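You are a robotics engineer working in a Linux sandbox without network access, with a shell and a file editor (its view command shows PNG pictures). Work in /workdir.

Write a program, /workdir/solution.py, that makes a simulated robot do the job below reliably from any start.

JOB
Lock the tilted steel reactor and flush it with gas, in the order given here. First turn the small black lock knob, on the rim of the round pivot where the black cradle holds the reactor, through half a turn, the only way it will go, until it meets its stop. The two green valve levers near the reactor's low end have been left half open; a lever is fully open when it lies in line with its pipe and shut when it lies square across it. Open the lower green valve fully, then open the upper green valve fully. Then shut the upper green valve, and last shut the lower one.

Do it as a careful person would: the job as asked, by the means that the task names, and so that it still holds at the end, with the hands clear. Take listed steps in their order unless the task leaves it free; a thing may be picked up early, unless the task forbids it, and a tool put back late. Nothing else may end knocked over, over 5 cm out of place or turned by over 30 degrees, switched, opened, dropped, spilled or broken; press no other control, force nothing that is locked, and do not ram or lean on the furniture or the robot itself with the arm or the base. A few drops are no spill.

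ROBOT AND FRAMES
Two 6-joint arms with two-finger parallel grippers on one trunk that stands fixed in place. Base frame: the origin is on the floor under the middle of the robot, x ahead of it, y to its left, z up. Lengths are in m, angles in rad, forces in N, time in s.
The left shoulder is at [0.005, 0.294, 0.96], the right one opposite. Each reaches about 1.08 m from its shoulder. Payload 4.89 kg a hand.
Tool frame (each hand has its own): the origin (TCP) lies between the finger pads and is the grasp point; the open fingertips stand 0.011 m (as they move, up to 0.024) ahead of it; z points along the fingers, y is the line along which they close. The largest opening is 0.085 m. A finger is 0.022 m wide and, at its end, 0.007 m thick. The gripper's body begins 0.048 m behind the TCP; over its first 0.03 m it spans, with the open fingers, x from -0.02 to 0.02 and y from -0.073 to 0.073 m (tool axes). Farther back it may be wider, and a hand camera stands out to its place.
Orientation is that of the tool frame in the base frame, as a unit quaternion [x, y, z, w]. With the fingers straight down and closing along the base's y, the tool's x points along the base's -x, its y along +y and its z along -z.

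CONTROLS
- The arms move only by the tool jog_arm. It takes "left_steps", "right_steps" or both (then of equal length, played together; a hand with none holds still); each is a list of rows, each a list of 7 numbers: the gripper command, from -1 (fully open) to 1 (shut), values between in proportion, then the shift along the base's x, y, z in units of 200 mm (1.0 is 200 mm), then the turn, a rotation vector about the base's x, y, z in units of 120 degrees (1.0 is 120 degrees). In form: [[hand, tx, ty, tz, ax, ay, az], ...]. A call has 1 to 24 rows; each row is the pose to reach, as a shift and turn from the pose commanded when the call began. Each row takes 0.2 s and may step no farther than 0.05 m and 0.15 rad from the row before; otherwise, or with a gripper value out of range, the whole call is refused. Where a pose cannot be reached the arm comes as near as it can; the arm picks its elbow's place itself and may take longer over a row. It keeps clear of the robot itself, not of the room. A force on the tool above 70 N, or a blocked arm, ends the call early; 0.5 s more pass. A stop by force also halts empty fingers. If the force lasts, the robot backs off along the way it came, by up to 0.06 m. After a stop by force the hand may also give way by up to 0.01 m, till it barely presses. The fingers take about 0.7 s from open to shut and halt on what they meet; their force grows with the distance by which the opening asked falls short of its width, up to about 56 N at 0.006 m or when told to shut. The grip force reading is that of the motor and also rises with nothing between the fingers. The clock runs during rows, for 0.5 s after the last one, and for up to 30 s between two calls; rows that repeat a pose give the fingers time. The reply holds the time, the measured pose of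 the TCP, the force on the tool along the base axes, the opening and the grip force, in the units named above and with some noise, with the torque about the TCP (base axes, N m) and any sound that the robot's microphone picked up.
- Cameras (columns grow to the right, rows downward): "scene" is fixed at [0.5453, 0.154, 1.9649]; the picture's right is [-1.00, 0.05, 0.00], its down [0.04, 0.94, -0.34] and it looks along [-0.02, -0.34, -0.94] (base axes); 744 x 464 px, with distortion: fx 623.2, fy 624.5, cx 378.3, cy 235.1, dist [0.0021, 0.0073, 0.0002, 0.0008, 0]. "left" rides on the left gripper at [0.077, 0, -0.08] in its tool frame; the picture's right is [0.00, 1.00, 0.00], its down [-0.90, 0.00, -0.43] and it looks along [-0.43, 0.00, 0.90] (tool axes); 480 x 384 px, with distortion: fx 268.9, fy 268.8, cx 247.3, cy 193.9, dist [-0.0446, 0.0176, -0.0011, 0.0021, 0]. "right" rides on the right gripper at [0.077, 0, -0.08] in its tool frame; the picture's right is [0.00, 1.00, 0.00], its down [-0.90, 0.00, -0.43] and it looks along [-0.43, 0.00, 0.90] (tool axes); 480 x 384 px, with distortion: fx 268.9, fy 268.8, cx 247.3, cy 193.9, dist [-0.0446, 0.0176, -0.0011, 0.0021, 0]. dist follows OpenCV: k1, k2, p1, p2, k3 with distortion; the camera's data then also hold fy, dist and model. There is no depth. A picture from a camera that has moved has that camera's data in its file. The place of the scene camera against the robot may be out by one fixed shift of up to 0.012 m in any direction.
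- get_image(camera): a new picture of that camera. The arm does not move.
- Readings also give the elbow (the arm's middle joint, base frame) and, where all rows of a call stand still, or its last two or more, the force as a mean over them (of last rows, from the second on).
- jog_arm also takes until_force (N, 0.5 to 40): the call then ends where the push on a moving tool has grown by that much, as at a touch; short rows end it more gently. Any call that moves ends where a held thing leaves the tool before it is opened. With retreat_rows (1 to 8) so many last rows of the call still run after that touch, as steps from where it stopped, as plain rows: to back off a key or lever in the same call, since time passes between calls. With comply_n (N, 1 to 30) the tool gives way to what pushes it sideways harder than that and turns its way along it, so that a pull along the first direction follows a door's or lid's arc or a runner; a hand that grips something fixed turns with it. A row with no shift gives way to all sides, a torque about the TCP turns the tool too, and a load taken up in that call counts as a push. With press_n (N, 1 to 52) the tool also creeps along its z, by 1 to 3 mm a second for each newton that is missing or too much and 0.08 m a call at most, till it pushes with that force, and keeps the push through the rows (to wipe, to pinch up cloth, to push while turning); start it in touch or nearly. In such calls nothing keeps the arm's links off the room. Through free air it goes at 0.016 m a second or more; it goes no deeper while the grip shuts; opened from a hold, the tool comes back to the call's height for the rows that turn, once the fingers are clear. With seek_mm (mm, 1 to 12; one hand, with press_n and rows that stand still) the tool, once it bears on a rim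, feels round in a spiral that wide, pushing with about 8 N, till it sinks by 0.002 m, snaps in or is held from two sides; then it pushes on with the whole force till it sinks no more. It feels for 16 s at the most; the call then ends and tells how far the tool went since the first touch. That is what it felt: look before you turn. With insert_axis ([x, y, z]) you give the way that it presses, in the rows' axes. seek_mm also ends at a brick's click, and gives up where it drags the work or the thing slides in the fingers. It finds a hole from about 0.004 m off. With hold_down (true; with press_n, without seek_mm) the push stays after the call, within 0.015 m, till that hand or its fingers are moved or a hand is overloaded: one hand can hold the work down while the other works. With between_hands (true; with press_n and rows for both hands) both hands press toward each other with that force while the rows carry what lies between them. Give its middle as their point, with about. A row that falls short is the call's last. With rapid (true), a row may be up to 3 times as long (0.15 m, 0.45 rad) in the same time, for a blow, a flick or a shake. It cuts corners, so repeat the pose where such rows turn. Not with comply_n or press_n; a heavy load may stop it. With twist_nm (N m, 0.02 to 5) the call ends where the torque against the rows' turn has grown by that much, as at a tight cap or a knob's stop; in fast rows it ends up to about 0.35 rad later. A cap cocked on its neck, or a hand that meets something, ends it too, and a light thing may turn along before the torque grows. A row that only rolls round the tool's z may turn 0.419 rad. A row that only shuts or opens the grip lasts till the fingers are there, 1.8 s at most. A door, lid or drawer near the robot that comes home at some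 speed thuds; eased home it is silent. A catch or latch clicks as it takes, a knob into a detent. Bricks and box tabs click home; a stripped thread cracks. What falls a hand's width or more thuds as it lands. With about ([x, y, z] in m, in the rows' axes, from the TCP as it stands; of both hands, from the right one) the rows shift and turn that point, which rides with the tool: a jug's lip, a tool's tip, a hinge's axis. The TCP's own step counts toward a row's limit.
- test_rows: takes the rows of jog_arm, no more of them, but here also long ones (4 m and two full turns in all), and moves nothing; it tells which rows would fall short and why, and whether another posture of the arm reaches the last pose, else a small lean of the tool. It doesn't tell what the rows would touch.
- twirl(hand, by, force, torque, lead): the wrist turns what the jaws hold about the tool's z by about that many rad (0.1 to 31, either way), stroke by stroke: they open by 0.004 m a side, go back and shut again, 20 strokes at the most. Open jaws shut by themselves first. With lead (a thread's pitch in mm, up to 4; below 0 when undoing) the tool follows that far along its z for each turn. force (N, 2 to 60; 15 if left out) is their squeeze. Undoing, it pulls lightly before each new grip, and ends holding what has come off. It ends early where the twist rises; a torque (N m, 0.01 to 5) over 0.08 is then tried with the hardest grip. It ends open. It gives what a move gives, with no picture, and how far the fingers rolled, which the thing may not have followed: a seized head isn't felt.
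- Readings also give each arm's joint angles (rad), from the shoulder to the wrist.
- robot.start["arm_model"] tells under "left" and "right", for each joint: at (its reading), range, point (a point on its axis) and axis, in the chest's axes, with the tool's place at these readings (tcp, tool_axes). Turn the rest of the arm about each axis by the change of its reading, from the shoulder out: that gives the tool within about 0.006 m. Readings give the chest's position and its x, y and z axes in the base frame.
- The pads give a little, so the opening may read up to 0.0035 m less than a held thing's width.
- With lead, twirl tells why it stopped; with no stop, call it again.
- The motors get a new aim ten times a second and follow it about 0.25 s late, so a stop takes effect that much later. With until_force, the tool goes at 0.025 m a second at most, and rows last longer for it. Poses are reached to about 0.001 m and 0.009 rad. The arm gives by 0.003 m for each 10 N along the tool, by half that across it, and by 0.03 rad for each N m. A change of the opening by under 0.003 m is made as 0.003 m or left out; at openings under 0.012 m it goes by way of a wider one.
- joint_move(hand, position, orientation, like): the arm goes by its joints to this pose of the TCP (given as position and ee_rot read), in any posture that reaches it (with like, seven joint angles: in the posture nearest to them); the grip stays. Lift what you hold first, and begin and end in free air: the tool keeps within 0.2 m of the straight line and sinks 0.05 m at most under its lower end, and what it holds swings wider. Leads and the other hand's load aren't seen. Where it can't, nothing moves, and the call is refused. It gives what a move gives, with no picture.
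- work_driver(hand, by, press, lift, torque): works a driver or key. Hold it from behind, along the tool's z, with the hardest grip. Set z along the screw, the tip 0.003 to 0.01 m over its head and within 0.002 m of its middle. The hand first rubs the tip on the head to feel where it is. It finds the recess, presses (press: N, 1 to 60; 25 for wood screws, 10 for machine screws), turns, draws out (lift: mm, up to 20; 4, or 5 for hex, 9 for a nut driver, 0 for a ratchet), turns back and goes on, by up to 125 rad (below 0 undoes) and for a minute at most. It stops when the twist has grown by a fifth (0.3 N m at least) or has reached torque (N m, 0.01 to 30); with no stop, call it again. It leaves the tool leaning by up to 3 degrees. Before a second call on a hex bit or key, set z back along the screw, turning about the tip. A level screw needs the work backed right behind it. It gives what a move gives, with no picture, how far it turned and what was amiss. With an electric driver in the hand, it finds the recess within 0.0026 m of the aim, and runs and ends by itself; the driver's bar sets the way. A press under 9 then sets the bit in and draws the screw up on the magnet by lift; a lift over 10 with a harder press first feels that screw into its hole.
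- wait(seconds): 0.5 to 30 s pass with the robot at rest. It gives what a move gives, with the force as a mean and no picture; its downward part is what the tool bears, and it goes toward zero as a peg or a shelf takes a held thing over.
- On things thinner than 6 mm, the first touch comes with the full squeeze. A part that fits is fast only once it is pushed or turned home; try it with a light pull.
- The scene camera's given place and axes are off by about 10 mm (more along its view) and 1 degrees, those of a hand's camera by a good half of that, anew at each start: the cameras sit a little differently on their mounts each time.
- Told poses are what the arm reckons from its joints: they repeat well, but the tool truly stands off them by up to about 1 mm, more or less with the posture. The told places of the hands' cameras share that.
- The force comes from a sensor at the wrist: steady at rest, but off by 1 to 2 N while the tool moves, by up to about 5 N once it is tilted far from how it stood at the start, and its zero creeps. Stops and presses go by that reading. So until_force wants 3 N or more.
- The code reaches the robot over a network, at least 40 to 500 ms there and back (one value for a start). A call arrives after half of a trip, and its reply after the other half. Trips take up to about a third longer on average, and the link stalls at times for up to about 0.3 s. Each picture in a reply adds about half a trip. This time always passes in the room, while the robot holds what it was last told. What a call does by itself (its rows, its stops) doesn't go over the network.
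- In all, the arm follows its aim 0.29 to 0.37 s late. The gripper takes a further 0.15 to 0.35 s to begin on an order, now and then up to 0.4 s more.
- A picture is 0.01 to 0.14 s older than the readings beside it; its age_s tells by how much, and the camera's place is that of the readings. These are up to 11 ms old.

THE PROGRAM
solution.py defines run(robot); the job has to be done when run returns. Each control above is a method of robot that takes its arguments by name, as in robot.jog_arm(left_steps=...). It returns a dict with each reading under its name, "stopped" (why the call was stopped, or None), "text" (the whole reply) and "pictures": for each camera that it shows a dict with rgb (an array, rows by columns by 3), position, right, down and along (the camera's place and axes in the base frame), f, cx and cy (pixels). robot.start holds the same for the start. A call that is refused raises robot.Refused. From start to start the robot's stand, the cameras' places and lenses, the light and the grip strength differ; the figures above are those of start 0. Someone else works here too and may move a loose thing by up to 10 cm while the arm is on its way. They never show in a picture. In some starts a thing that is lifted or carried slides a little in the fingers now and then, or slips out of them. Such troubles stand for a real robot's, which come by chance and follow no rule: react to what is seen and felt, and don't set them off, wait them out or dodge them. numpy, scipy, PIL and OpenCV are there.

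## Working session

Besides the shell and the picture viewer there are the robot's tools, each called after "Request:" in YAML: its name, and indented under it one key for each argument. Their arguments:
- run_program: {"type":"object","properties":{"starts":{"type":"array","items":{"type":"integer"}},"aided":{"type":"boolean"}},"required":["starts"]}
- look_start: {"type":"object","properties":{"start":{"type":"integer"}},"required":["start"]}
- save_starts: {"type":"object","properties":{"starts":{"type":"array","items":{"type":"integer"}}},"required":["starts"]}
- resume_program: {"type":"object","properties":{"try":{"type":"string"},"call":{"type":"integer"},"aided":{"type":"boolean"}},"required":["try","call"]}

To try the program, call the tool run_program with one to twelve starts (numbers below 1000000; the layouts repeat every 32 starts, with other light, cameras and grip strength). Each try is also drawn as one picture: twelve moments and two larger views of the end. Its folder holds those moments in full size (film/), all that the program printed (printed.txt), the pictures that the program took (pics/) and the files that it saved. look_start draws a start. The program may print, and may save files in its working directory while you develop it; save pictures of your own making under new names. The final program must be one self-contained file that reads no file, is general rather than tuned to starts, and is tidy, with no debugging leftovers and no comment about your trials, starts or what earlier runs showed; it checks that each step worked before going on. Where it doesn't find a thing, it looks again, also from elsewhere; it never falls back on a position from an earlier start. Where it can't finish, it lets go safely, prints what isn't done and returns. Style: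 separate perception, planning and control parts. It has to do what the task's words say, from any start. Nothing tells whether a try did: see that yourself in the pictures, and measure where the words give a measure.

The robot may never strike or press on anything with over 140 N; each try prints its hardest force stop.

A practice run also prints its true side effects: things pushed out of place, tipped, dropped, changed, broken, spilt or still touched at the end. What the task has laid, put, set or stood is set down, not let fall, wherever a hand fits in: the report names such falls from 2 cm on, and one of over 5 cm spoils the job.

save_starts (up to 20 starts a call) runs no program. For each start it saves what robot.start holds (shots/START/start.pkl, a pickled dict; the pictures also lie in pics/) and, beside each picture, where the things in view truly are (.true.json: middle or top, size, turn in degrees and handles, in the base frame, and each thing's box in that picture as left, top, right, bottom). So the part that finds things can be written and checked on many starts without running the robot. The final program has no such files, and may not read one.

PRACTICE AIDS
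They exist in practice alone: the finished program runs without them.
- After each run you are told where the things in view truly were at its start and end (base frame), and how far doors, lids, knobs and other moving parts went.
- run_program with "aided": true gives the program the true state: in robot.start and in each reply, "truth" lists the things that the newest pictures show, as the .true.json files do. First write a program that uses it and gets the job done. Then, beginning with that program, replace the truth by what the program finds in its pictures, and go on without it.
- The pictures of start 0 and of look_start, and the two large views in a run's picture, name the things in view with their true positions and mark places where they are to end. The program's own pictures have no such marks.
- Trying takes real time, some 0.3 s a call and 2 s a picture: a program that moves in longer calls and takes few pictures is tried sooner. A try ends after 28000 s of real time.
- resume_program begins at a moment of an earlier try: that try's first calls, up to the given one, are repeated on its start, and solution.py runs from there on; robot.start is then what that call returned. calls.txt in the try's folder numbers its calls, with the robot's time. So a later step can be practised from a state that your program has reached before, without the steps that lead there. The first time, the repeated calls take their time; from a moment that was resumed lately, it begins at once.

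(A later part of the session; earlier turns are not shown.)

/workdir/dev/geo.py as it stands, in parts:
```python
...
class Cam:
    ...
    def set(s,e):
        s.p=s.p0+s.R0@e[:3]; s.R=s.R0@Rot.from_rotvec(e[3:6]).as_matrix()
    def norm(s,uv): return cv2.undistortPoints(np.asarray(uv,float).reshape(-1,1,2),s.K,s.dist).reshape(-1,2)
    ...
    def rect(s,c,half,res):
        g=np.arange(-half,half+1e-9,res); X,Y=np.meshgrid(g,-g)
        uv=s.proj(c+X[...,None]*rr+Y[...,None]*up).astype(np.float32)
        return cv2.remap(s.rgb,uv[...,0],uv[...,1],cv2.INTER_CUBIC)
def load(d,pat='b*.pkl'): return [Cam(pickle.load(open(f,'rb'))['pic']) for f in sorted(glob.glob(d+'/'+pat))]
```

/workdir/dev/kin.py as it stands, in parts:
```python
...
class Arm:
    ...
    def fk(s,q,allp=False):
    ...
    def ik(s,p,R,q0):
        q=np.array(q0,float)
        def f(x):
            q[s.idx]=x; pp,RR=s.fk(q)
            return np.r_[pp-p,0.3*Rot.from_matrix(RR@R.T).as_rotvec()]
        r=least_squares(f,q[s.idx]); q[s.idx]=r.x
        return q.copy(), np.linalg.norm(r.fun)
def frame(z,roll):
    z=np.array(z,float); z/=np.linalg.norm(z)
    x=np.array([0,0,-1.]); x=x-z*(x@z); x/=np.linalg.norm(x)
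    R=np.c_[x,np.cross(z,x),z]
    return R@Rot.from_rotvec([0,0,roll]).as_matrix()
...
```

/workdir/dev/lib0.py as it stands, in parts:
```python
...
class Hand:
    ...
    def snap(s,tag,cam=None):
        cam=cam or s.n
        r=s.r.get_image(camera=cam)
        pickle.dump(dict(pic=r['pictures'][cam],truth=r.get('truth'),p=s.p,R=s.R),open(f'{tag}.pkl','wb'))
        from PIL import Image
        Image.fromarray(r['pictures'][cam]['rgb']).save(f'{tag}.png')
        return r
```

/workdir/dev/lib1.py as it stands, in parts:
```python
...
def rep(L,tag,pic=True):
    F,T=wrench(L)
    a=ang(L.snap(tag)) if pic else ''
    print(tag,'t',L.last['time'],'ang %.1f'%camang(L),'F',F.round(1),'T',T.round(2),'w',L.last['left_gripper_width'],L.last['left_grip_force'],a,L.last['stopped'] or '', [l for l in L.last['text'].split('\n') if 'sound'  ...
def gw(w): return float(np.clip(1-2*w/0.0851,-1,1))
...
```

View /tmp/m.png

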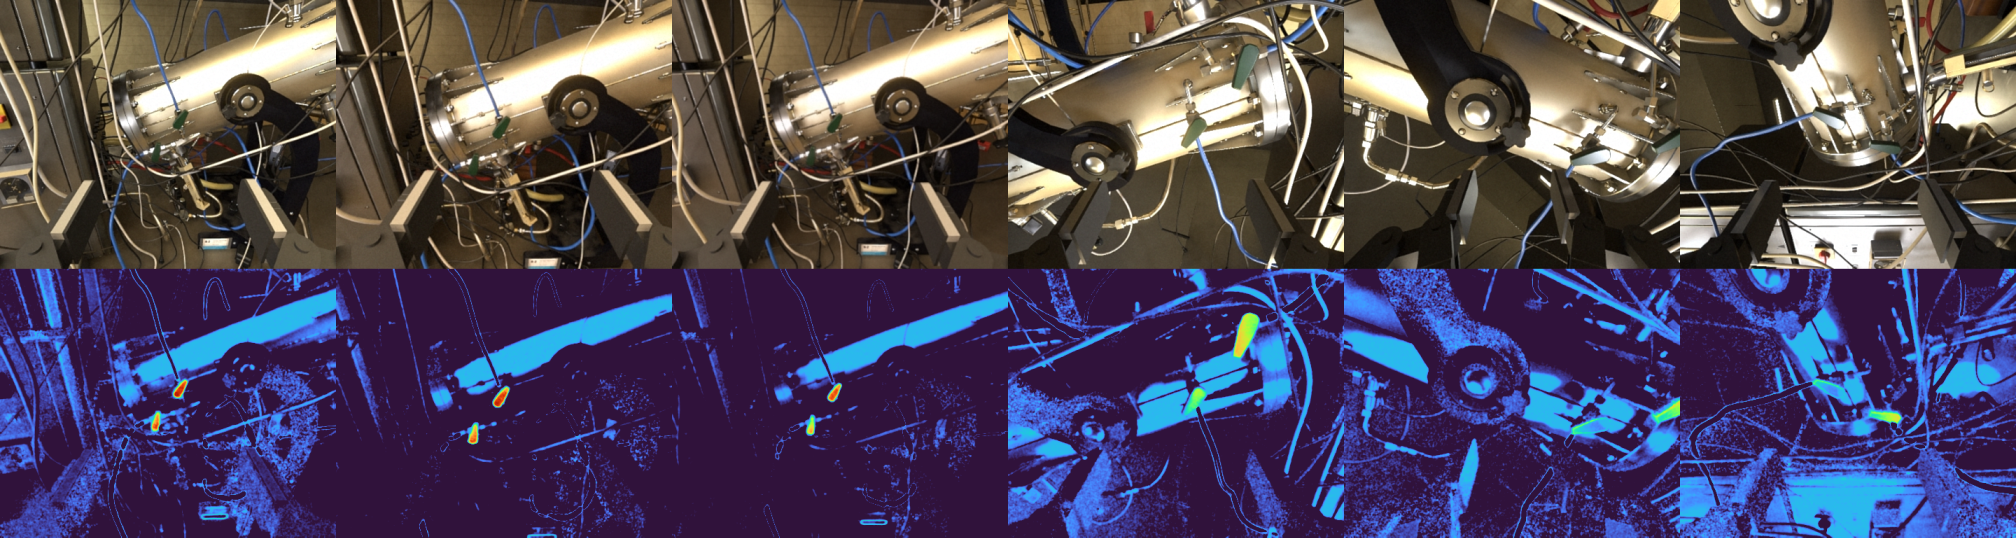

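```bash
cd /workdir; cat > /tmp/a.py <<'E'
import sys; sys.path.insert(0,'dev')
from geo import *
e=np.load('/tmp/e0.npy')
cams=load('runs/004_start0')
ex=[Cam(pickle.load(open(f,'rb'))['pic']) for f in ['runs/006_start0/k_8.pkl','runs/011_start0/v0.pkl']]
for c in cams+ex: c.set(e)
K=np.array([0.641,-0.136,1.234]); U=np.array([0.72,-0.045,1.196]); W=np.array([0.735,0.01,1.106])
def grid(m,half,res):
    m=m.copy()
    for k in np.arange(-half,half+1e-9,.005):
        i=int(round((k+half)/res)); m[i,::4]=(255,0,255); m[::4,i]=(255,0,255)
    return m
def gam(m): return (255*(m/255.)**.55).astype(np.uint8)
a=grid(gam(ex[0].rect(K-n*.007,.025,.0001)),.025,.0001)
b=grid(gam(np.median([cams[i].rect(K-n*.007,.025,.0001) for i in (3,4,5,6,7,8,9,11,12,13)],0)),.025,.0001)
c=grid(gam(np.median([cams[i].rect(U-n*.03+up*.01+rr*.005,.03,.00012) for i in (3,4,5,6,7,8,9,12,13,16,17)],0)),.03,.00012)
d=grid(gam(np.median([cams[i].rect(W-n*.03+up*.015,.03,.00012) for i in (1,2,3,4,5,6,7,8,16,17)],0)),.03,.00012)
cv2.imwrite('/tmp/m.png',np.hstack([a,b,c,d])[...,::-1])
E
python3 /tmp/a.py
cat > /tmp/b.py <<'E'
import sys; sys.path.insert(0,'dev')
from kin import *
np.set_printoptions(precision=2,suppress=True,linewidth=150)
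S=[pickle.load(open(f'shots/{s}/start.pkl','rb')) for s in range(16)]
print(np.min([s['left_position'] for s in S],0),np.max([s['left_position'] for s in S],0),np.min([s['right_position'] for s in S],0),np.max([s['right_position'] for s in S],0))
a=Arm(S[0],'left')
for P,z in (([.38,.06,1.28],[.966,-.259,0]),([.36,.12,1.30],[1,0,0]),([.36,.12,1.30],[1,-.15,0])):
    q,e=a.ik(np.array(P),frame(z,np.pi),[0.75,-.2,0,2.0,0,-2.05,0]); print(q,e)
    print(np.array([a.fk(a.at+(q-a.at)*u)[0] for u in np.linspace(0,1,9)]).T)
E
python3 /tmp/b.py
```

```text
[0.34 0.1  1.34] [0.37 0.19 1.39] [ 0.25 -0.55  1.34] [ 0.37 -0.11  1.4 ]
[ 0.84 -0.27  0.    1.81 -0.03 -2.15 -0.  ] 1.1041549518759036e-13
[[ 0.36  0.26  0.19  0.16  0.18  0.25  0.32  0.37  0.38]
 [ 0.14  0.05 -0.03 -0.09 -0.12 -0.13 -0.1  -0.04  0.06]
 [ 1.37  1.36  1.39  1.44  1.48  1.48  1.44  1.36  1.28]]
[ 0.93 -0.28  0.    1.77 -0.08 -2.5  -0.  ] 4.2276849406759386e-12
[[ 0.36  0.25  0.17  0.15  0.19  0.26  0.33  0.37  0.36]
 [ 0.14  0.04 -0.05 -0.1  -0.13 -0.12 -0.08  0.    0.12]
 [ 1.37  1.36  1.41  1.48  1.52  1.51  1.46  1.37  1.3 ]]
[ 0.83 -0.37  0.    1.83 -0.11 -2.25 -0.  ] 6.599233186116263e-12
[[ 0.36  0.26  0.18  0.15  0.18  0.24  0.31  0.36  0.36]
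 [ 0.14  0.05 -0.03 -0.08 -0.11 -0.11 -0.07  0.01  0.12]
 [ 1.37  1.36  1.4   1.46  1.5   1.5   1.46  1.38  1.3 ]]
```

View /tmp/m.png

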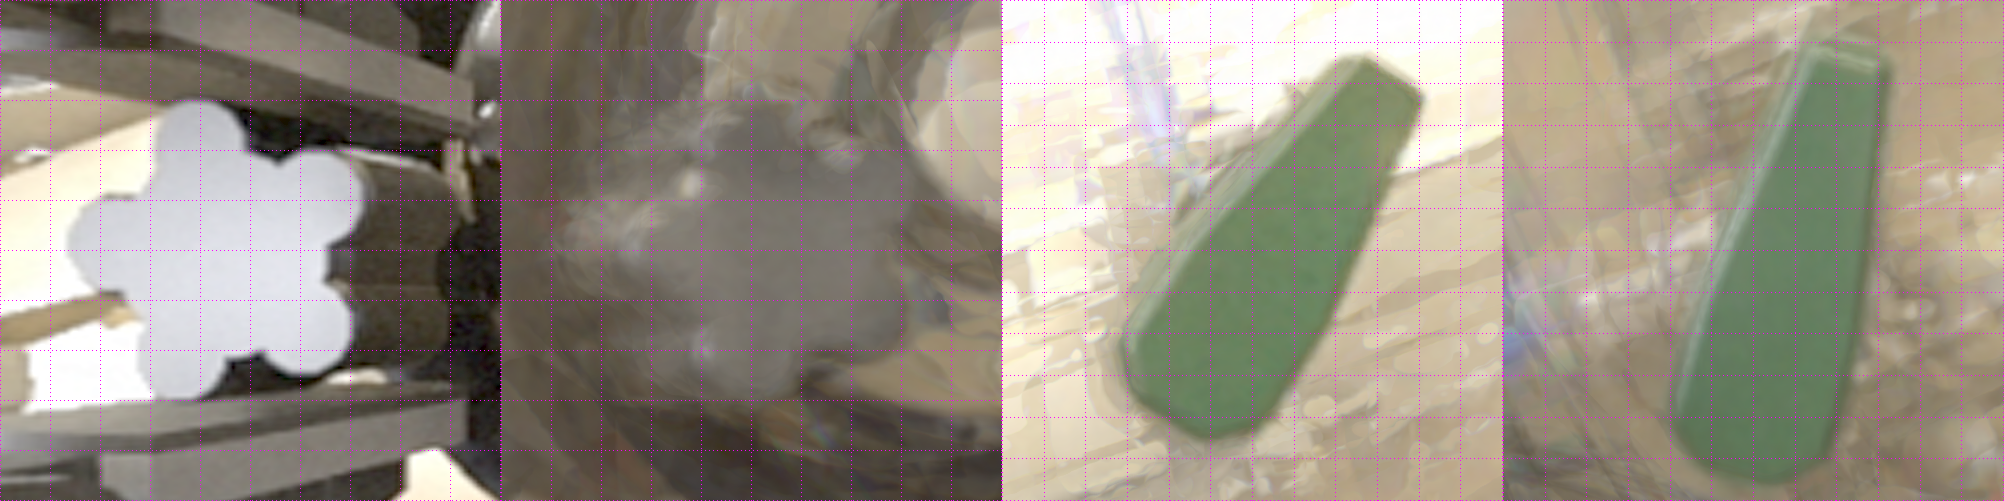

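```bash
cd /workdir; cat > dev/main.py <<'E'
"""Lock the tilted reactor, then flush it by working its two green gas valves.

The left hand does the work, with its camera on top so that it stays above the
hanging cables.  Angles on the reactor's front count anticlockwise from the right,
as seen from the robot.
"""

import copy
from dataclasses import dataclass
from itertools import combinations, product

import cv2
import numpy as np
from scipy.ndimage import map_coordinates
from scipy.optimize import least_squares, minimize
from scipy.spatial.transform import Rotation

UP = np.array([0.0, 0.0, 1.0])
DEG = np.pi / 180

# The five-lobed lock knob and the tapered valve levers, in m.
KNOB_LOBES = 5
KNOB_LOBE_RING = 0.0111
KNOB_LOBE_RADIUS = 0.0044
KNOB_CORE_RADIUS = 0.0108
KNOB_WIDTH = 0.030
KNOB_PERIOD = 2 * np.pi / KNOB_LOBES
KNOB_TRAVEL = 180 * DEG
LEVER_WIDTH = 0.021
LEVER_THICKNESS = 0.009
LEVER_HEEL = 0.0125
LEVER_STAND_OFF = 0.026
LEVER_HALF_TRAVEL = 45 * DEG


class JobError(Exception):
    """A step could not be done or could not be confirmed."""


def wrap(angle, period=2 * np.pi):
    return (angle + period / 2) % period - period / 2


def units(angles):
    return np.stack([np.cos(angles), np.sin(angles)], axis=-1)


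class Front:
    """Upright frame of a face: flat (right, up) coordinates and an inward depth."""

    def __init__(self, yaw):
        self.yaw = yaw
        self.inward = np.array([np.cos(yaw), np.sin(yaw), 0.0])
        self.axes = np.array([np.cross(self.inward, UP), UP])

    def flat(self, points):
        return points @ self.axes.T

    def depth(self, points):
        return points @ self.inward

    def place(self, flat, depth):
        return flat @ self.axes + depth * self.inward

    def direction(self, angle):
        return units(angle) @ self.axes


@dataclass
class Knob:
    face: np.ndarray  # middle of its front face
    phase: float  # direction of one of its lobes


@dataclass
class Lever:
    hub: np.ndarray  # on its axis, halfway through its thickness
    angle: float  # direction of its tip when first seen
    extents: np.ndarray  # its reach from the hub along each of OUTLINE_ANGLES, then


@dataclass
class Valve:
    name: str
    lever: Lever
    open_angle: float
    shut_angle: float


# ---------------------------------------------------------------------------
# Perception
# ---------------------------------------------------------------------------

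OUTLINE_ANGLES = np.arange(360) * DEG
FIT_ANGLES = OUTLINE_ANGLES[::15]


class View:
    """One picture, with the camera's lens and place."""

    def __init__(self, picture):
        self.rgb = np.asarray(picture["rgb"], np.float32)
        self.shade = np.log(self.rgb.mean(axis=2) + 12)
        self.focal = np.array([picture["f"], picture.get("fy", picture["f"])], float)
        self.middle = np.array([picture["cx"], picture["cy"]], float)
        self.dist = np.array(picture.get("dist", np.zeros(5)), float)
        axes = np.column_stack([picture["right"], picture["down"], picture["along"]])
        self.told = np.array(picture["position"], float), Rotation.from_matrix(axes).as_matrix()
        self.position, self.axes = self.told
        self.green = [self.sight_lines(outline) for outline in green_outlines(self.rgb)]

    def corrected(self, mount_error):
        """The same view with the camera shifted and turned on its mount."""
        view = copy.copy(self)
        position, axes = self.told
        view.position = position + axes @ mount_error[:3]
        view.axes = axes @ Rotation.from_rotvec(mount_error[3:]).as_matrix()
        return view

    def sight_lines(self, pixels):
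        """Directions of the pixels in the camera's own axes."""
        lens = np.eye(3)
        lens[[0, 1], [0, 1]], lens[:2, 2] = self.focal, self.middle
        ideal = cv2.undistortPoints(pixels.reshape(-1, 1, 2), lens, self.dist).reshape(-1, 2)
        return np.column_stack([ideal, np.ones(len(ideal))])

    def project(self, points):
        local = (points - self.position) @ self.axes
        x, y = np.moveaxis(local[..., :2] / np.maximum(local[..., 2:], 0.01), -1, 0)
        k1, k2, p1, p2, k3 = self.dist
        r2 = x * x + y * y
        radial = 1 + r2 * (k1 + r2 * (k2 + r2 * k3))
        bent = [x * radial + 2 * p1 * x * y + p2 * (r2 + 2 * x * x),
                y * radial + 2 * p2 * x * y + p1 * (r2 + 2 * y * y)]
        return np.stack(bent, axis=-1) * self.focal + self.middle

    def on_plane(self, lines, front, depth):
        """Flat coordinates at which the sight lines reach that depth."""
        rays = lines @ self.axes.T
        run = (depth - front.depth(self.position)) / front.depth(rays)
        return front.flat(self.position + rays * run[:, None])

    def sample(self, image, points):
        """The image at a grid of points; NaN where they lie outside the picture."""
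        pixels = self.project(points).astype(np.float32)
        return cv2.remap(image, pixels, None, cv2.INTER_LINEAR, borderValue=(np.nan,) * 3)

    def green_near(self, point, within):
        """The green outline that lies nearest to the point, or None."""
        local = (point - self.position) @ self.axes
        if local[2] <= 0 or not self.green:
            return None
        misses = [np.linalg.norm(outline_middle(lines) * local[2] - local) for lines in self.green]
        best = int(np.argmin(misses))
        return self.green[best] if misses[best] < within else None


def green_outlines(rgb):
    """Convex outlines, in pixels, of the green patches that lie wholly in the picture."""
    red, green, blue = cv2.split(cv2.GaussianBlur(rgb, (0, 0), 0.6))
    greenness = (green - np.maximum(red, blue)) / (green + 25)
    count, labels, boxes, _ = cv2.connectedComponentsWithStats((greenness > 0.07).astype(np.uint8))
    zoom, margin, outlines = 4, 3, []
    for label in range(1, count):
        left, top, width, height, area = boxes[label] + [-margin, -margin, 2 * margin, 2 * margin, 0]
        if area < 40 or min(left, top) < 0 or left + width > rgb.shape[1] or top + height > rgb.shape[0]:
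            continue
        window = np.s_[top:top + height, left:left + width]
        own = labels[window] == label
        level = np.percentile(greenness[window][own], 75)
        if level < 0.11:
            continue
        patch = greenness[window] * cv2.dilate(own.astype(np.uint8), np.ones((3, 3)))
        mask = cv2.resize(patch, None, fx=zoom, fy=zoom) > 0.3 * level
        contours, _ = cv2.findContours(mask.astype(np.uint8), cv2.RETR_EXTERNAL, cv2.CHAIN_APPROX_SIMPLE)
        hull = cv2.convexHull(max(contours, key=cv2.contourArea)).reshape(-1, 2)
        outlines.append((hull + 0.5) / zoom - 0.5 + [left, top])
    return outlines


def outline_middle(lines):
    moments = cv2.moments((1000 * lines[:, :2]).astype(np.float32))
    return np.array([moments["m10"], moments["m01"], 1000 * moments["m00"]]) / (1000 * moments["m00"])


def triangulate(sightings):
    """The point nearest to the rays through these (view, outline) pairs, and the worst miss."""
    across, origins = [], []
    for view, lines in sightings:
        ray = view.axes @ outline_middle(lines)
        across.append(np.eye(3) - np.outer(ray, ray) / (ray @ ray))
        origins.append(view.position)
    pulls = sum(matrix @ origin for matrix, origin in zip(across, origins))
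    point = np.linalg.lstsq(sum(across), pulls, rcond=None)[0]
    return point, max(np.linalg.norm(matrix @ (point - origin)) for matrix, origin in zip(across, origins))


def lever_sized(view, lines, point):
    distance = (point - view.position) @ view.axes[:, 2]
    width, length = sorted(cv2.minAreaRect((distance * lines[:, :2]).astype(np.float32))[1])
    return 0.1 < distance < 0.9 and 0.010 < width < 0.035 and 0.028 < length < 0.075


def spot_levers(views):
    """Rough middles of the lower and the upper lever, or None."""
    candidates = []
    for first, second in combinations(views, 2):
        if np.linalg.norm(first.position - second.position) < 0.05:
            continue
        for one, other in product(first.green, second.green):
            point, miss = triangulate([(first, one), (second, other)])
            seen = [(view, view.green_near(point, 0.012)) for view in views]
            seen = [(view, lines) for view, lines in seen if lines is not None and lever_sized(view, lines, point)]
            if miss < 0.008 and len(seen) >= 3:
                candidates.append((len(seen), *triangulate(seen)))
    points = [point for _, point, _ in sorted(candidates, key=lambda found: (-found[0], found[2]))]
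    for pair in combinations(points, 2):
        lower, upper = sorted(pair, key=lambda point: point[2])
        gap = upper - lower
        if gap[2] > 0.02 and np.hypot(*gap[:2]) > 0.02 and np.linalg.norm(gap) < 0.25:
            return lower, upper
    return None


def front_through(lower, upper):
    """The upright face in which both levers lie."""
    gap = upper - lower
    return Front(wrap(np.arctan2(gap[0], -gap[1]), np.pi))


def lever_extents(view, lines, front, depth, angles):
    """How far a lever reaches along each direction, less what its flanks add in this view."""
    flat = view.on_plane(lines, front, depth)
    slant = (flat.mean(axis=0) - front.flat(view.position)) / (depth - front.depth(view.position))
    return (units(angles) @ flat.T).max(axis=1) - LEVER_THICKNESS / 2 * abs(units(angles) @ slant)


def calibrate(views, middles):
    """Fit the camera's mount error and the levers' plane so that all views agree on their outlines.

    Returns the mount error, the front and the two levers, or None if the views do not suffice.
    """
    sightings = [[(index, view.green_near(middle, 0.02)) for index, view in enumerate(views)] for middle in middles]
    sightings = [[(index, lines) for index, lines in seen if lines is not None] for seen in sightings]
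    if min(map(len, sightings)) < 5:
        return None
    rough, anchor = front_through(*middles), np.mean(middles, axis=0)

    def geometry(values):
        front = Front(rough.yaw + values[6])
        return [view.corrected(values[:6]) for view in views], front, front.depth(anchor) + values[7]

    def extents(values, angles):
        fitted, front, depth = geometry(values)
        return [np.array([lever_extents(fitted[index], lines, front, depth, angles) for index, lines in seen])
                for seen in sightings]

    def residuals(values, weights):
        spread = [(table - np.average(table, axis=0, weights=weight)) * np.sqrt(weight)
                  for table, weight in zip(extents(values, FIT_ANGLES), weights)]
        return np.concatenate([np.vstack(spread).ravel() / 0.001, values[:3] / 0.005, values[3:6] / 0.01])

    values = np.zeros(8)
    weights = [np.ones((len(seen), len(FIT_ANGLES))) for seen in sightings]
    for tolerance in (0.003, 0.0015, 0.0008, 0.0005, 0.0005):
        values = least_squares(residuals, values, x_scale=0.01, args=(weights,)).x
        misfits = [table - np.median(table, axis=0) for table in extents(values, FIT_ANGLES)]
        weights = [1 / (1 + (misfit / tolerance) ** 2) for misfit in misfits]
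    if np.median(abs(np.vstack(misfits))) > 0.0007 or np.linalg.norm(values[:3]) > 0.025:
        return None
    _, front, depth = geometry(values)
    levers = [shape_lever(np.median(table, axis=0), front, depth) for table in extents(values, OUTLINE_ANGLES)]
    return None if None in levers else (values[:6], front, levers)


def flat_grid(middle, half, pitch):
    steps = np.arange(-round(half / pitch), round(half / pitch) + 1) * pitch
    return np.stack(np.meshgrid(steps, steps), axis=-1) + middle


def shape_lever(extents, front, depth):
    """The lever with this outline: it tapers to its tip and turns near its broad end."""
    directions = units(OUTLINE_ANGLES)
    points = flat_grid(2 * extents @ directions / len(extents), 0.04, 0.0004).reshape(-1, 2)
    for direction, extent in zip(directions, extents):
        points = points[points @ direction <= extent + 0.0002]
    if len(points) < 2000:
        return None
    middle = points.mean(axis=0)
    axis = np.linalg.eigh(np.cov(points.T))[1][:, 1]
    along = (points - middle) @ axis
    if along.max() < -along.min():
        axis, along = -axis, -along
    if not 0.04 < np.ptp(along) < 0.065:
        return None
    hub = middle + axis * (along.min() + LEVER_HEEL)
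    return Lever(front.place(hub, depth), np.arctan2(axis[1], axis[0]), extents - directions @ hub)


def lever_angle(view, front, lever):
    """The direction in which the lever points now, or None if it does not show clearly."""
    lines = view.green_near(lever.hub, 0.025)
    if lines is None:
        return None
    directions = units(OUTLINE_ANGLES)
    seen = lever_extents(view, lines, front, front.depth(lever.hub), OUTLINE_ANGLES)
    seen -= directions @ front.flat(lever.hub)
    turns = np.arange(-70, 71)
    misfits = seen - np.array([np.roll(lever.extents, turn) for turn in turns])
    basis = np.column_stack([directions, np.ones(len(directions))])
    costs = abs(misfits - misfits @ basis @ np.linalg.pinv(basis)).mean(axis=1)
    best = int(np.argmin(costs))
    return lever.angle + turns[best] * DEG if costs[best] < 0.0008 else None


def pipe_angle(views, front, lever):
    """The direction from a valve to the end of the blue tube on its pipe, or None."""
    offsets = flat_grid(np.zeros(2), 0.055, 0.001)
    points = front.place(offsets + front.flat(lever.hub), front.depth(lever.hub) + LEVER_STAND_OFF)
    votes = np.zeros(offsets.shape[:2])
    for view in views:
        red, green, blue = cv2.split(view.sample(view.rgb, points))
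        votes += (blue - red > 0.2 * blue + 10) & (blue > green)
    tube = offsets[votes >= max(3, 0.45 * len(views))]
    if len(tube) < 20:
        return None
    end = tube[np.argsort(np.linalg.norm(tube, axis=1))[:20]].mean(axis=0)
    return np.arctan2(end[1], end[0])


def edge_field(views, points):
    """Mean edge direction over the views on a flat grid, as complex numbers of twice the angle."""
    total = np.zeros(points.shape[:2], np.complex64)
    for view in views:
        down, across = np.gradient(cv2.GaussianBlur(view.sample(view.shade, points), (0, 0), 0.8))
        slope = np.nan_to_num(across + 1j * down)
        total += slope ** 2 / (abs(slope) ** 2 + 0.03 ** 2)
    return total / len(views)


def edge_match(field, template):
    return (cv2.filter2D(field.real, -1, template.real, borderType=cv2.BORDER_CONSTANT)
            + cv2.filter2D(field.imag, -1, template.imag, borderType=cv2.BORDER_CONSTANT))


def find_pivot(views, front, near):
    """The middle of the concentric rings on the cradle's round pivot, or None."""
    pitch = 0.001
    offsets = flat_grid(np.zeros(2), 0.04, pitch) @ np.array([1, 1j])
    radius = np.maximum(abs(offsets), pitch)
    template = (radius > 0.008) * (radius < 0.04) * (offsets / radius) ** 2 / radius
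    template /= abs(template).sum()
    grid, best = flat_grid(front.flat(near), 0.25, pitch), (0.0, None)
    for depth in front.depth(near) + np.arange(-0.05, 0.04, 0.008):
        points = front.place(grid, depth)
        score = edge_match(edge_field(views, points), template)
        peak = np.unravel_index(score.argmax(), score.shape)
        best = max(best, (score[peak], points[peak]), key=lambda found: found[0])
    return best[1] if best[0] > PIVOT_SCORE else None


def knob_outline(phase):
    """Flat points on the knob's lobes, about its middle, and their outward normals."""
    cosine = ((KNOB_CORE_RADIUS ** 2 - KNOB_LOBE_RING ** 2 - KNOB_LOBE_RADIUS ** 2)
              / (2 * KNOB_LOBE_RING * KNOB_LOBE_RADIUS))
    lobes = phase + KNOB_PERIOD * np.arange(KNOB_LOBES)[:, None]
    normals = units(lobes + np.linspace(-0.9, 0.9, 21) * np.arccos(cosine))
    points = KNOB_LOBE_RING * units(lobes) + KNOB_LOBE_RADIUS * normals
    return points.reshape(-1, 2), normals.reshape(-1, 2)


def find_knob(views, front, pivot):
    """The knob that stands out on the pivot's rim, to about a millimetre, or None."""
    pitch, half = 0.0007, 25
    templates = {}
    for phase in np.linspace(0, KNOB_PERIOD, 12, endpoint=False):
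        points, normals = knob_outline(phase)
        columns, rows = np.round(points / pitch).astype(int).T + half
        templates[phase] = np.zeros((2 * half + 1,) * 2, complex)
        np.add.at(templates[phase], (rows, columns), (normals @ np.array([1, 1j])) ** 2 / len(points))
    grid, best = flat_grid(front.flat(pivot), 0.085, pitch), (0.0, None)
    on_rim = abs(np.linalg.norm(grid - front.flat(pivot), axis=-1) - 0.045) < 0.02
    for depth in front.depth(pivot) - np.arange(0.008, 0.045, 0.002):
        points = front.place(grid, depth)
        field = edge_field(views, points)
        for phase, template in templates.items():
            score = edge_match(field, template) * on_rim
            peak = np.unravel_index(score.argmax(), score.shape)
            best = max(best, (score[peak], Knob(points[peak], phase)), key=lambda found: found[0])
    return best[1] if best[0] > KNOB_SCORE else None


def knob_contrast(views, front, face, phase):
    """How well the knob's outline lies on edges in the views, from 0 to about 1."""
    points, normals = knob_outline(phase)
    sides = face + (points + np.array([-0.0005, 0.0005])[:, None, None] * normals) @ front.axes
    total = 0.0
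    for view in views:
        pixels = view.project(sides)
        inside, outside = map_coordinates(view.shade, [pixels[..., 1], pixels[..., 0]], order=1, mode="nearest")
        step = abs(outside - inside)
        total += np.mean(step / (step + 0.2))
    return total / len(views)


def refine_knob(views, front, knob):
    scale = np.array([0.001, 0.001, 0.001, 3 * DEG])

    def moved(values):
        change = values * scale
        return Knob(knob.face + front.place(change[:2], change[2]), knob.phase + change[3])

    def cost(values):
        trial = moved(values)
        return -knob_contrast(views, front, trial.face, trial.phase)

    options = {"initial_simplex": np.vstack([np.eye(4), np.full(4, -0.4)]), "xatol": 0.01}
    return moved(minimize(cost, np.zeros(4), method="Nelder-Mead", options=options).x)


def knob_phase(views, front, knob):
    """The direction of one of the knob's lobes now, or None if they do not show clearly."""
    phases = np.arange(0, KNOB_PERIOD, 2 * DEG)
    contrasts = [knob_contrast(views, front, knob.face, phase) for phase in phases]
    if max(contrasts) < 1.3 * np.median(contrasts):
        return None
    return refine_knob(views, front, Knob(knob.face, phases[np.argmax(contrasts)])).phase


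PIVOT_SCORE = 0.1
KNOB_SCORE = 0.2

# ---------------------------------------------------------------------------
# Planning
# ---------------------------------------------------------------------------

FINGER_REACH = 0.0235  # of the nearly shut fingertips, ahead of the TCP
KNOB_BITE = 0.018  # how far the fingertips go past the knob's face
LEVER_BITE = 0.009  # how far they go past the lever's middle plane
LEVER_GRIP_RADIUS = 0.017
CLEARANCE = 0.11  # between a grasp and the plane in which the hand travels
CAMERA_ON_TOP = 90 * DEG
WRIST_SWING = 160 * DEG  # either way from the camera on top

IDLE_HAND_PLACE = np.array([0.25, -0.45, 1.38])
CAMERA_ON_TOP_POSTURE = [0.85, -0.3, 0.0, 1.8, 0.0, -2.3, 0.0]

# Looks over the bench from above the robot's own plate: y, z, then pan and dip in degrees.
SEARCH_X = 0.36
SEARCH_LOOKS = [(0.12, 1.30, -10, 0), (0.03, 1.30, -5, 0), (0.07, 1.21, -10, 0),
                (-0.08, 1.27, -25, 0), (0.20, 1.24, -25, 0), (0.12, 1.24, 15, 0),
                (0.0, 1.38, 0, 15), (0.10, 1.38, -35, 0), (0.20, 1.33, 5, 10)]
# Looks at a part: pan and dip off the front's normal, and the camera's side, in degrees.
SURVEY_LOOKS = [(0, 0, 90), (0, 8, 180), (0, 28, 235), (-17, 5, 120), (0, 22, 90), (0, 17, 0), (8, 28, -45)]
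SPARE_SURVEY_LOOKS = [(0, 25, 30), (10, 12, 90), (-10, 20, 150), (-15, 20, 200), (0, 10, 60)]
KNOB_LOOKS = [(0, 0, 20), (0, 0, 90), (0, 0, 160)]
SPARE_KNOB_LOOKS = [(0, 12, 200), (0, 12, 125), (0, 12, 55), (0, 12, -20)]
LEVER_LOOKS = [(0, 0, 90), (0, 12, 130), (0, 15, 50), (-12, 10, 90)]


@dataclass
class Pose:
    position: np.ndarray
    rotation: Rotation


def tool_rotation(yaw, dip, camera_side):
    """The fingers point along yaw and down by dip; the camera stands out to that side."""
    pointing = Rotation.from_euler("ZY", [yaw, np.pi / 2 + dip])
    return pointing * Rotation.from_euler("z", 1.5 * np.pi - camera_side)


def search_pose(y, z, pan, dip):
    return Pose(np.array([SEARCH_X, y, z]), tool_rotation(pan * DEG, dip * DEG, CAMERA_ON_TOP))


def look_poses(front, target, distance, looks):
    rotations = [tool_rotation(front.yaw + pan * DEG, dip * DEG, side * DEG) for pan, dip, side in looks]
    return [Pose(target - distance * rotation.apply([0, 0, 1]), rotation) for rotation in rotations]


def knob_grasp(front, knob, camera_side):
    return Pose(knob.face + (KNOB_BITE - FINGER_REACH) * front.inward, tool_rotation(front.yaw, 0, camera_side))


def lever_grasp(front, lever, angle):
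    """The jaws lie along the lever's flanks, with the camera beyond its tip."""
    place = lever.hub + LEVER_GRIP_RADIUS * front.direction(angle) + (LEVER_BITE - FINGER_REACH) * front.inward
    return Pose(place, tool_rotation(front.yaw, 0, angle))


def backed_off(pose, distance):
    return Pose(pose.position - distance * pose.rotation.apply([0, 0, 1]), pose.rotation)


def plan_valve(name, lever, pipe):
    """A half-open lever opens toward the line of its pipe and shuts away from it."""
    opening = np.sign(wrap(pipe - lever.angle, np.pi)) * LEVER_HALF_TRAVEL
    return Valve(name, lever, lever.angle + opening, lever.angle - opening)


# ---------------------------------------------------------------------------
# Control
# ---------------------------------------------------------------------------

class Arm:
    """One arm, moved in straight lines and arcs."""

    MAX_ROWS = 24
    SHIFT_UNIT = 0.2
    TURN_UNIT = 120 * DEG
    FULL_OPENING = 0.085

    def __init__(self, robot, side):
        self.robot, self.side = robot, side
        self.reading = robot.start
        self.aim = self.pose
        self.grip = -1.0

    def read(self, name):
        return np.array(self.reading[f"{self.side}_{name}"], float)

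    @property
    def pose(self):
        return Pose(self.read("position"), Rotation.from_quat(self.read("ee_rot")))

    def is_at(self, pose, distance, angle):
        return (np.linalg.norm(self.pose.position - pose.position) < distance
                and (self.pose.rotation * pose.rotation.inv()).magnitude() < angle)

    def picture(self):
        return self.robot.get_image(camera=self.side)["pictures"][self.side]

    def glide(self, shift=np.zeros(3), turn=np.zeros(3), centre=None, stride=0.04, sweep=0.13, hold=1, **guards):
        """Shift the tool and turn it about a centre. Returns whether it went all the way."""
        start = self.aim
        arm = np.zeros(3) if centre is None else start.position - centre
        count = int(max(1, np.ceil(np.linalg.norm(shift) / stride), np.ceil(np.linalg.norm(turn) / sweep)))
        shares = np.minimum(np.arange(1, count + hold + 1) / count, 1)
        done = 0.0
        for first in range(0, len(shares), self.MAX_ROWS):
            rows = []
            for share in shares[first:first + self.MAX_ROWS]:
                turned = Rotation.from_rotvec(turn * share)
                aim = Pose(start.position + shift * share + turned.apply(arm) - arm, turned * start.rotation)
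                rows.append([self.grip, *((aim.position - self.aim.position) / self.SHIFT_UNIT).tolist(),
                             *(turn * (share - done) / self.TURN_UNIT).tolist()])
            self.reading = self.robot.jog_arm(**{f"{self.side}_steps": rows}, **guards)
            if self.reading["stopped"]:
                self.aim = self.pose
                return False
            self.aim, done = aim, share
        return True

    def move_to(self, pose, **options):
        """Go there in a straight line with the hand empty. Returns whether it arrived."""
        turn = (pose.rotation * self.aim.rotation.inv()).as_rotvec()
        unhindered = self.glide(pose.position - self.aim.position, turn, **options)
        if not self.is_at(pose, 0.002, 0.02):
            self.aim = self.pose
        return unhindered and self.is_at(pose, 0.004, 0.04)

    def change_posture(self, pose, like):
        self.reading = self.robot.joint_move(hand=self.side, position=pose.position.tolist(),
                                             orientation=pose.rotation.as_quat().tolist(), like=like)
        self.aim = self.pose

    def roll(self, angle, **options):
        return self.glide(turn=self.aim.rotation.apply([0, 0, angle]), **options)

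    def set_opening(self, opening):
        self.grip = float(np.clip(1 - 2 * opening / self.FULL_OPENING, -1, 1))
        self.glide(hold=2)

    def squeeze(self):
        """Shut the fingers with their full force and return the width of what they hold."""
        self.set_opening(0.0)
        return float(self.read("gripper_width"))


class Job:
    """The steps of the job, each confirmed by the hand's camera."""

    FLUSH_SECONDS = 3
    LEVER_TOLERANCE = 4 * DEG

    def __init__(self, robot):
        self.robot = robot
        self.arm = Arm(robot, "left")
        self.mount_error = np.zeros(6)
        self.front = self.knob = self.lower = self.upper = None
        self.release_opening = None

    def steps(self):
        return [("find the valves and the lock knob", self.survey),
                ("lock the reactor", self.lock_reactor),
                ("open the lower green valve", lambda: self.set_valve(self.lower, self.lower.open_angle)),
                ("open the upper green valve", lambda: self.set_valve(self.upper, self.upper.open_angle)),
                ("let the gas flow", lambda: self.robot.wait(seconds=self.FLUSH_SECONDS)),
                ("shut the upper green valve", lambda: self.set_valve(self.upper, self.upper.shut_angle)),
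                ("shut the lower green valve", lambda: self.set_valve(self.lower, self.lower.shut_angle))]

    # Looking

    def travel(self, pose):
        """Move through free air, by way of the camera on top where the wrist has far to roll."""
        pointing = pose.rotation.apply([0, 0, 1])
        if (pose.rotation * self.arm.aim.rotation.inv()).magnitude() > 100 * DEG or self.rolls_under(pose):
            upright = tool_rotation(np.arctan2(pointing[1], pointing[0]), -np.arcsin(pointing[2]), CAMERA_ON_TOP)
            self.arm.move_to(Pose((self.arm.aim.position + pose.position) / 2, upright), hold=0)
        arrived = self.arm.move_to(pose)
        if self.arm.reading["stopped"]:
            raise JobError(f"the arm was stopped on its way ({self.arm.reading['stopped']})")
        return arrived

    def rolls_under(self, pose):
        sides = [rotation.apply([1, 0, 0]) for rotation in (self.arm.aim.rotation, pose.rotation)]
        return (sides[0] + sides[1])[2] < 0 and sides[0][1] * sides[1][1] < 0

    def look(self, pose):
        self.travel(pose)
        return View(self.arm.picture()).corrected(self.mount_error)

    def look_at(self, target, distance, looks):
        return [self.look(pose) for pose in look_poses(self.front, target, distance, looks)]

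    def survey(self):
        idle = Arm(self.robot, "right")
        idle.move_to(Pose(IDLE_HAND_PLACE, idle.aim.rotation))
        self.arm.change_posture(search_pose(*SEARCH_LOOKS[0]), CAMERA_ON_TOP_POSTURE)
        middles = self.search_levers()
        self.front = front_through(*middles)
        views = []
        for looks in (SURVEY_LOOKS, SPARE_SURVEY_LOOKS):
            views += self.look_at(middles[1], 0.16, looks)
            pivot = self.measure(views, middles)
            if pivot is not None:
                self.knob = self.locate_knob(pivot)
                return
        raise JobError("the valves, their pipes and the pivot could not all be made out")

    def search_levers(self):
        views = []
        for look in SEARCH_LOOKS:
            views.append(self.look(search_pose(*look)))
            middles = spot_levers(views)
            if middles is not None:
                return middles
        raise JobError("the two green levers were not found")

    def measure(self, views, middles):
        """Calibrate the camera and measure the valves. Returns the pivot, or None if a part is amiss."""
        fit = calibrate(views, middles)
        if fit is None:
            return None
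        self.mount_error, self.front, levers = fit
        views = [view.corrected(self.mount_error) for view in views]
        pipes = [pipe_angle(views, self.front, lever) for lever in levers]
        if None in pipes:
            return None
        self.lower, self.upper = map(plan_valve, ("lower", "upper"), levers, pipes)
        return find_pivot(views, self.front, self.upper.lever.hub)

    def locate_knob(self, pivot):
        views = []
        for looks in (KNOB_LOOKS, SPARE_KNOB_LOOKS):
            views += self.look_at(pivot, 0.12, looks)
            knob = find_knob(views, self.front, pivot)
            if knob is not None:
                close = self.look_at(knob.face, 0.08, KNOB_LOOKS[::-1])
                return refine_knob(views + close, self.front, knob)
        raise JobError("the lock knob was not found on the pivot's rim")

    def see_knob_turn(self, sense, least):
        """How far the knob has turned; its lobes tell that only within one period from least on."""
        views = []
        for looks in (KNOB_LOOKS, SPARE_KNOB_LOOKS):
            views += self.look_at(self.knob.face, 0.08, looks)
            phase = knob_phase(views, self.front, self.knob)
            if phase is not None:
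                return least + (sense * (self.knob.phase - phase) - least) % KNOB_PERIOD
        raise JobError("the lock knob's lobes could not be seen")

    def see_lever(self, valve):
        for pose in look_poses(self.front, valve.lever.hub, CLEARANCE + 0.015, LEVER_LOOKS):
            angle = lever_angle(self.look(pose), self.front, valve.lever)
            if angle is not None:
                return angle
        raise JobError(f"the {valve.name} lever could not be seen")

    # Taking hold and letting go

    def take_hold(self, grasp, width, clearance):
        """Slide the fingers over a part and grip it. Returns whether they hold it."""
        self.release_opening = None
        self.travel(backed_off(grasp, clearance))
        self.arm.set_opening(width + 0.013)
        self.release_opening = width + 0.013
        return (self.arm.move_to(backed_off(grasp, 0.06), stride=0.02, hold=0)
                and self.arm.move_to(grasp, until_force=15)
                and abs(self.arm.squeeze() - width) < 0.004)

    def let_go(self, clearance):
        """Open the fingers and draw them straight back."""
        if self.release_opening is None:
            return
        self.arm.set_opening(self.release_opening)
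        self.arm.aim = self.arm.pose
        self.arm.move_to(backed_off(self.arm.aim, clearance), stride=0.02)
        self.release_opening = None

    def withdraw(self):
        self.let_go(CLEARANCE)
        if self.front is not None:
            self.arm.glide(shift=-0.06 * self.front.inward)

    # The lock knob; sense is +1 for clockwise

    def lock_reactor(self):
        sense, left = self.start_knob(), []
        for _ in range(8):
            self.tighten_knob(sense)
            left.append(KNOB_TRAVEL - self.see_knob_turn(sense, KNOB_TRAVEL + 6 * DEG - KNOB_PERIOD))
            stays = len(left) > 3 and left[-3] - left[-1] < 0.2 * DEG
            if stays or (len(left) > 2 and left[-2] < 0.5 * DEG):
                break
        if left[-1] > 12 * DEG:
            raise JobError(f"the lock knob stays {left[-1] / DEG:.0f} degrees short of its stop")

    def start_knob(self):
        """Feel which way the knob goes, turn it through the easy part and return that sense."""
        probe, stroke = 20 * DEG, 125 * DEG
        for sense in (1, -1, 1):
            goes = (self.take_hold(knob_grasp(self.front, self.knob, CAMERA_ON_TOP), KNOB_WIDTH, 0.075)
                    and self.arm.roll(sense * probe, sweep=0.04, twist_nm=0.6)
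                    and self.arm.roll(sense * (stroke - probe)))
            self.let_go(0.075)
            if goes and abs(self.see_knob_turn(sense, stroke - KNOB_PERIOD / 2) - stroke) < 25 * DEG:
                return sense
        raise JobError("the lock knob does not turn")

    def tighten_knob(self, sense):
        """One long, brisk stroke: the knob stiffens near its stop, and there the pads ride over its lobes."""
        grasp = knob_grasp(self.front, self.knob, CAMERA_ON_TOP + sense * WRIST_SWING)
        if self.take_hold(grasp, KNOB_WIDTH, 0.075):
            self.arm.roll(sense * 2 * WRIST_SWING, sweep=0.41)
        self.let_go(0.075)

    # The valves

    def set_valve(self, valve, goal):
        angle = self.see_lever(valve)
        for attempt in range(3):
            if self.take_hold(lever_grasp(self.front, valve.lever, angle), LEVER_WIDTH, CLEARANCE):
                self.swing_to_stop(valve.lever, goal - angle, twist=0.4 + 0.3 * attempt)
            self.let_go(CLEARANCE)
            angle = self.see_lever(valve)
            if abs(angle - goal) <= self.LEVER_TOLERANCE:
                return
        raise JobError(f"the {valve.name} lever stays {abs(angle - goal) / DEG:.0f} degrees off its end")

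    def swing_to_stop(self, lever, travel, twist):
        """Swing the held lever nearly to its end, then creep on till the stop is felt."""
        axis = -np.sign(travel) * self.front.inward
        free = max(abs(travel) - 5 * DEG, 0.0)
        if self.arm.glide(turn=axis * free, centre=lever.hub, sweep=0.08, hold=0, twist_nm=1.8):
            self.arm.glide(turn=axis * (abs(travel) - free + 8 * DEG), centre=lever.hub, sweep=0.015, twist_nm=twist)


def run(robot):
    job = Job(robot)
    steps = job.steps()
    for index, (name, step) in enumerate(steps):
        try:
            step()
        except (JobError, robot.Refused) as trouble:
            print(f"Stopped: {trouble}.")
            print("Not done: " + "; ".join(name for name, _ in steps[index:]) + ".")
            break
        print(f"Done: {name}.")
    job.withdraw()
E
cat > dev/hook.py <<'E'


# ======== development wrapper ========
import pickle, time as _time
_run = run
LOG = []
class Spy:
    def __init__(s, r): s._r = r; s.truth = {}; s.pics = []
    def __getattr__(s, k):
        f = getattr(s._r, k)
        if k in ('start', 'Refused'): return f
        def g(**kw):
            r = f(**kw)
            for t in r.get('truth') or []:
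                if 'knob' in t['name'] or 'green' in t['name']: s.truth[t['name'][:2]] = t
            if k == 'get_image': s.pics.append(dict(pic=r['pictures']['left'], truth=dict(s.truth)))
            else: LOG.append(f"{r['time']} {k} { {a:b for a,b in kw.items() if 'steps' not in a and k!='joint_move'} } F{r['left_wrist_force']} T{r['left_wrist_torque']} w{r['left_gripper_width']} g{r['left_grip_force']} q6={r['left_joint angles'][-1]} {r['stopped'] or ''}")
            return r
        return g
def run(robot):
    spy = Spy(robot); out = []
    now = lambda k: spy.truth.get(k, {}).get('now')
    a, b, c = Job.see_knob_turn, Job.see_lever, Job.survey
    def skt(self, *x):
        v = a(self, *x); out.append(f"k{180-v/DEG:.1f}({now('ti')})"); return v
    def sl(self, valve):
        v = b(self, valve); out.append(f"{valve.name[0]}{90*(v-valve.shut_angle)/(valve.open_angle-valve.shut_angle):.0f}({now(valve.name[:2])})"); return v
    def sv(self):
        c(self); F = Front(-15*DEG); s = f"yaw{self.front.yaw/DEG:.1f} "
        if spy.truth:
            for k, p in (('ti', self.knob.face), ('lo', self.lower.lever.hub), ('up', self.upper.lever.hub)):
                d = p - np.array(spy.truth[k]['pivot']); s += f"{k}{np.round(np.r_[F.flat(d), F.depth(d)]*1000,1)} "
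        out.append(s)
    Job.see_knob_turn, Job.see_lever, Job.survey = skt, sl, sv
    import io, contextlib
    buf = io.StringIO()
    try:
        with contextlib.redirect_stdout(buf): _run(spy)
    finally:
        pickle.dump(spy.pics, open('pics.pkl', 'wb')); open('log.txt', 'w').write('\n'.join(LOG))
        print(' '.join(out)); print('\n'.join(l for l in buf.getvalue().split('\n') if not l.startswith('Done')).strip())
E
cat > /tmp/a.py <<'E'
import sys,glob,pickle,time; sys.path.insert(0,'dev')
from main import *
np.set_printoptions(precision=4,suppress=True,linewidth=160)
V=[View(pickle.load(open(f,'rb'))['pic']) for f in sorted(glob.glob('runs/004_start0/b*.pkl'))]
t=time.time()
m=spot_levers([V[i] for i in (5,6,7,8)]); print(m,front_through(*m).yaw/DEG,time.time()-t)
vs=[V[i] for i in (1,3,4,5,6,7,8,19,21)]
e,F,L=calibrate(vs,m); print(e,F.yaw/DEG,[(l.hub+F.inward*.026,l.angle/DEG) for l in L],time.time()-t)
vs=[v.corrected(e) for v in vs]
print([pipe_angle(vs,F,l)/DEG for l in L])
p=find_pivot(vs,F,L[1].hub); print(p,time.time()-t)
ks=[V[i].corrected(e) for i in (9,11,6,4)]
k=find_knob(ks,F,p); print(k,time.time()-t); k=refine_knob(ks,F,k); print(k,time.time()-t, knob_phase(ks,F,k))
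for v in V: print([lever_angle(v.corrected(e),F,l) and round(lever_angle(v.corrected(e),F,l)/DEG) for l in L],end='')
print(tool_rotation(0,0,np.pi/2).as_matrix(),tool_rotation(0,.3,0).as_matrix())
E
python3 /tmp/a.py
```

```text
(array([0.7083, 0.016 , 1.1122]), array([ 0.6947, -0.0429,  1.1998])) -12.984002947419294 0.0052797794342041016
[ 0.002  -0.0041  0.0045 -0.0024  0.0044 -0.0004] -15.103952805263729 [(array([0.7332, 0.0078, 1.1065]), np.float64(76.47547518469696)), (array([ 0.7185, -0.0469,  1.1958]), np.float64(59.16668891764531))] 0.29227590560913086
[np.float64(-167.22364055266507), np.float64(94.4721300642844)]
[ 0.6451 -0.1804  1.2498] 2.715134859085083
Knob(face=array([ 0.6345, -0.1355,  1.2337]), phase=np.float64(0.6283185307179586)) 5.1789710521698
Knob(face=array([ 0.6338, -0.135 ,  1.2338]), phase=np.float64(0.6406490160480834)) 5.204591512680054 0.6405699203655268
[76, 60][76, 57][75, None][75, None][74, None][76, 60][77, 58][75, 56][76, 56][75, 57][None, 56][None, None][74, 58][77, 54][74, 59][75, 58][74, 57][75, 58][75, None][73, None][None, None][77, 59][[-0. -0.  1.]
 [ 0. -1.  0.]
 [ 1.  0.  0.]] [[ 0.     -0.2955  0.9553]
 [-1.     -0.      0.    ]
 [ 0.     -0.9553 -0.2955]]
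```

```bash
cd /workdir; cat dev/main.py dev/hook.py > solution.py
```

```text
(no output)
```

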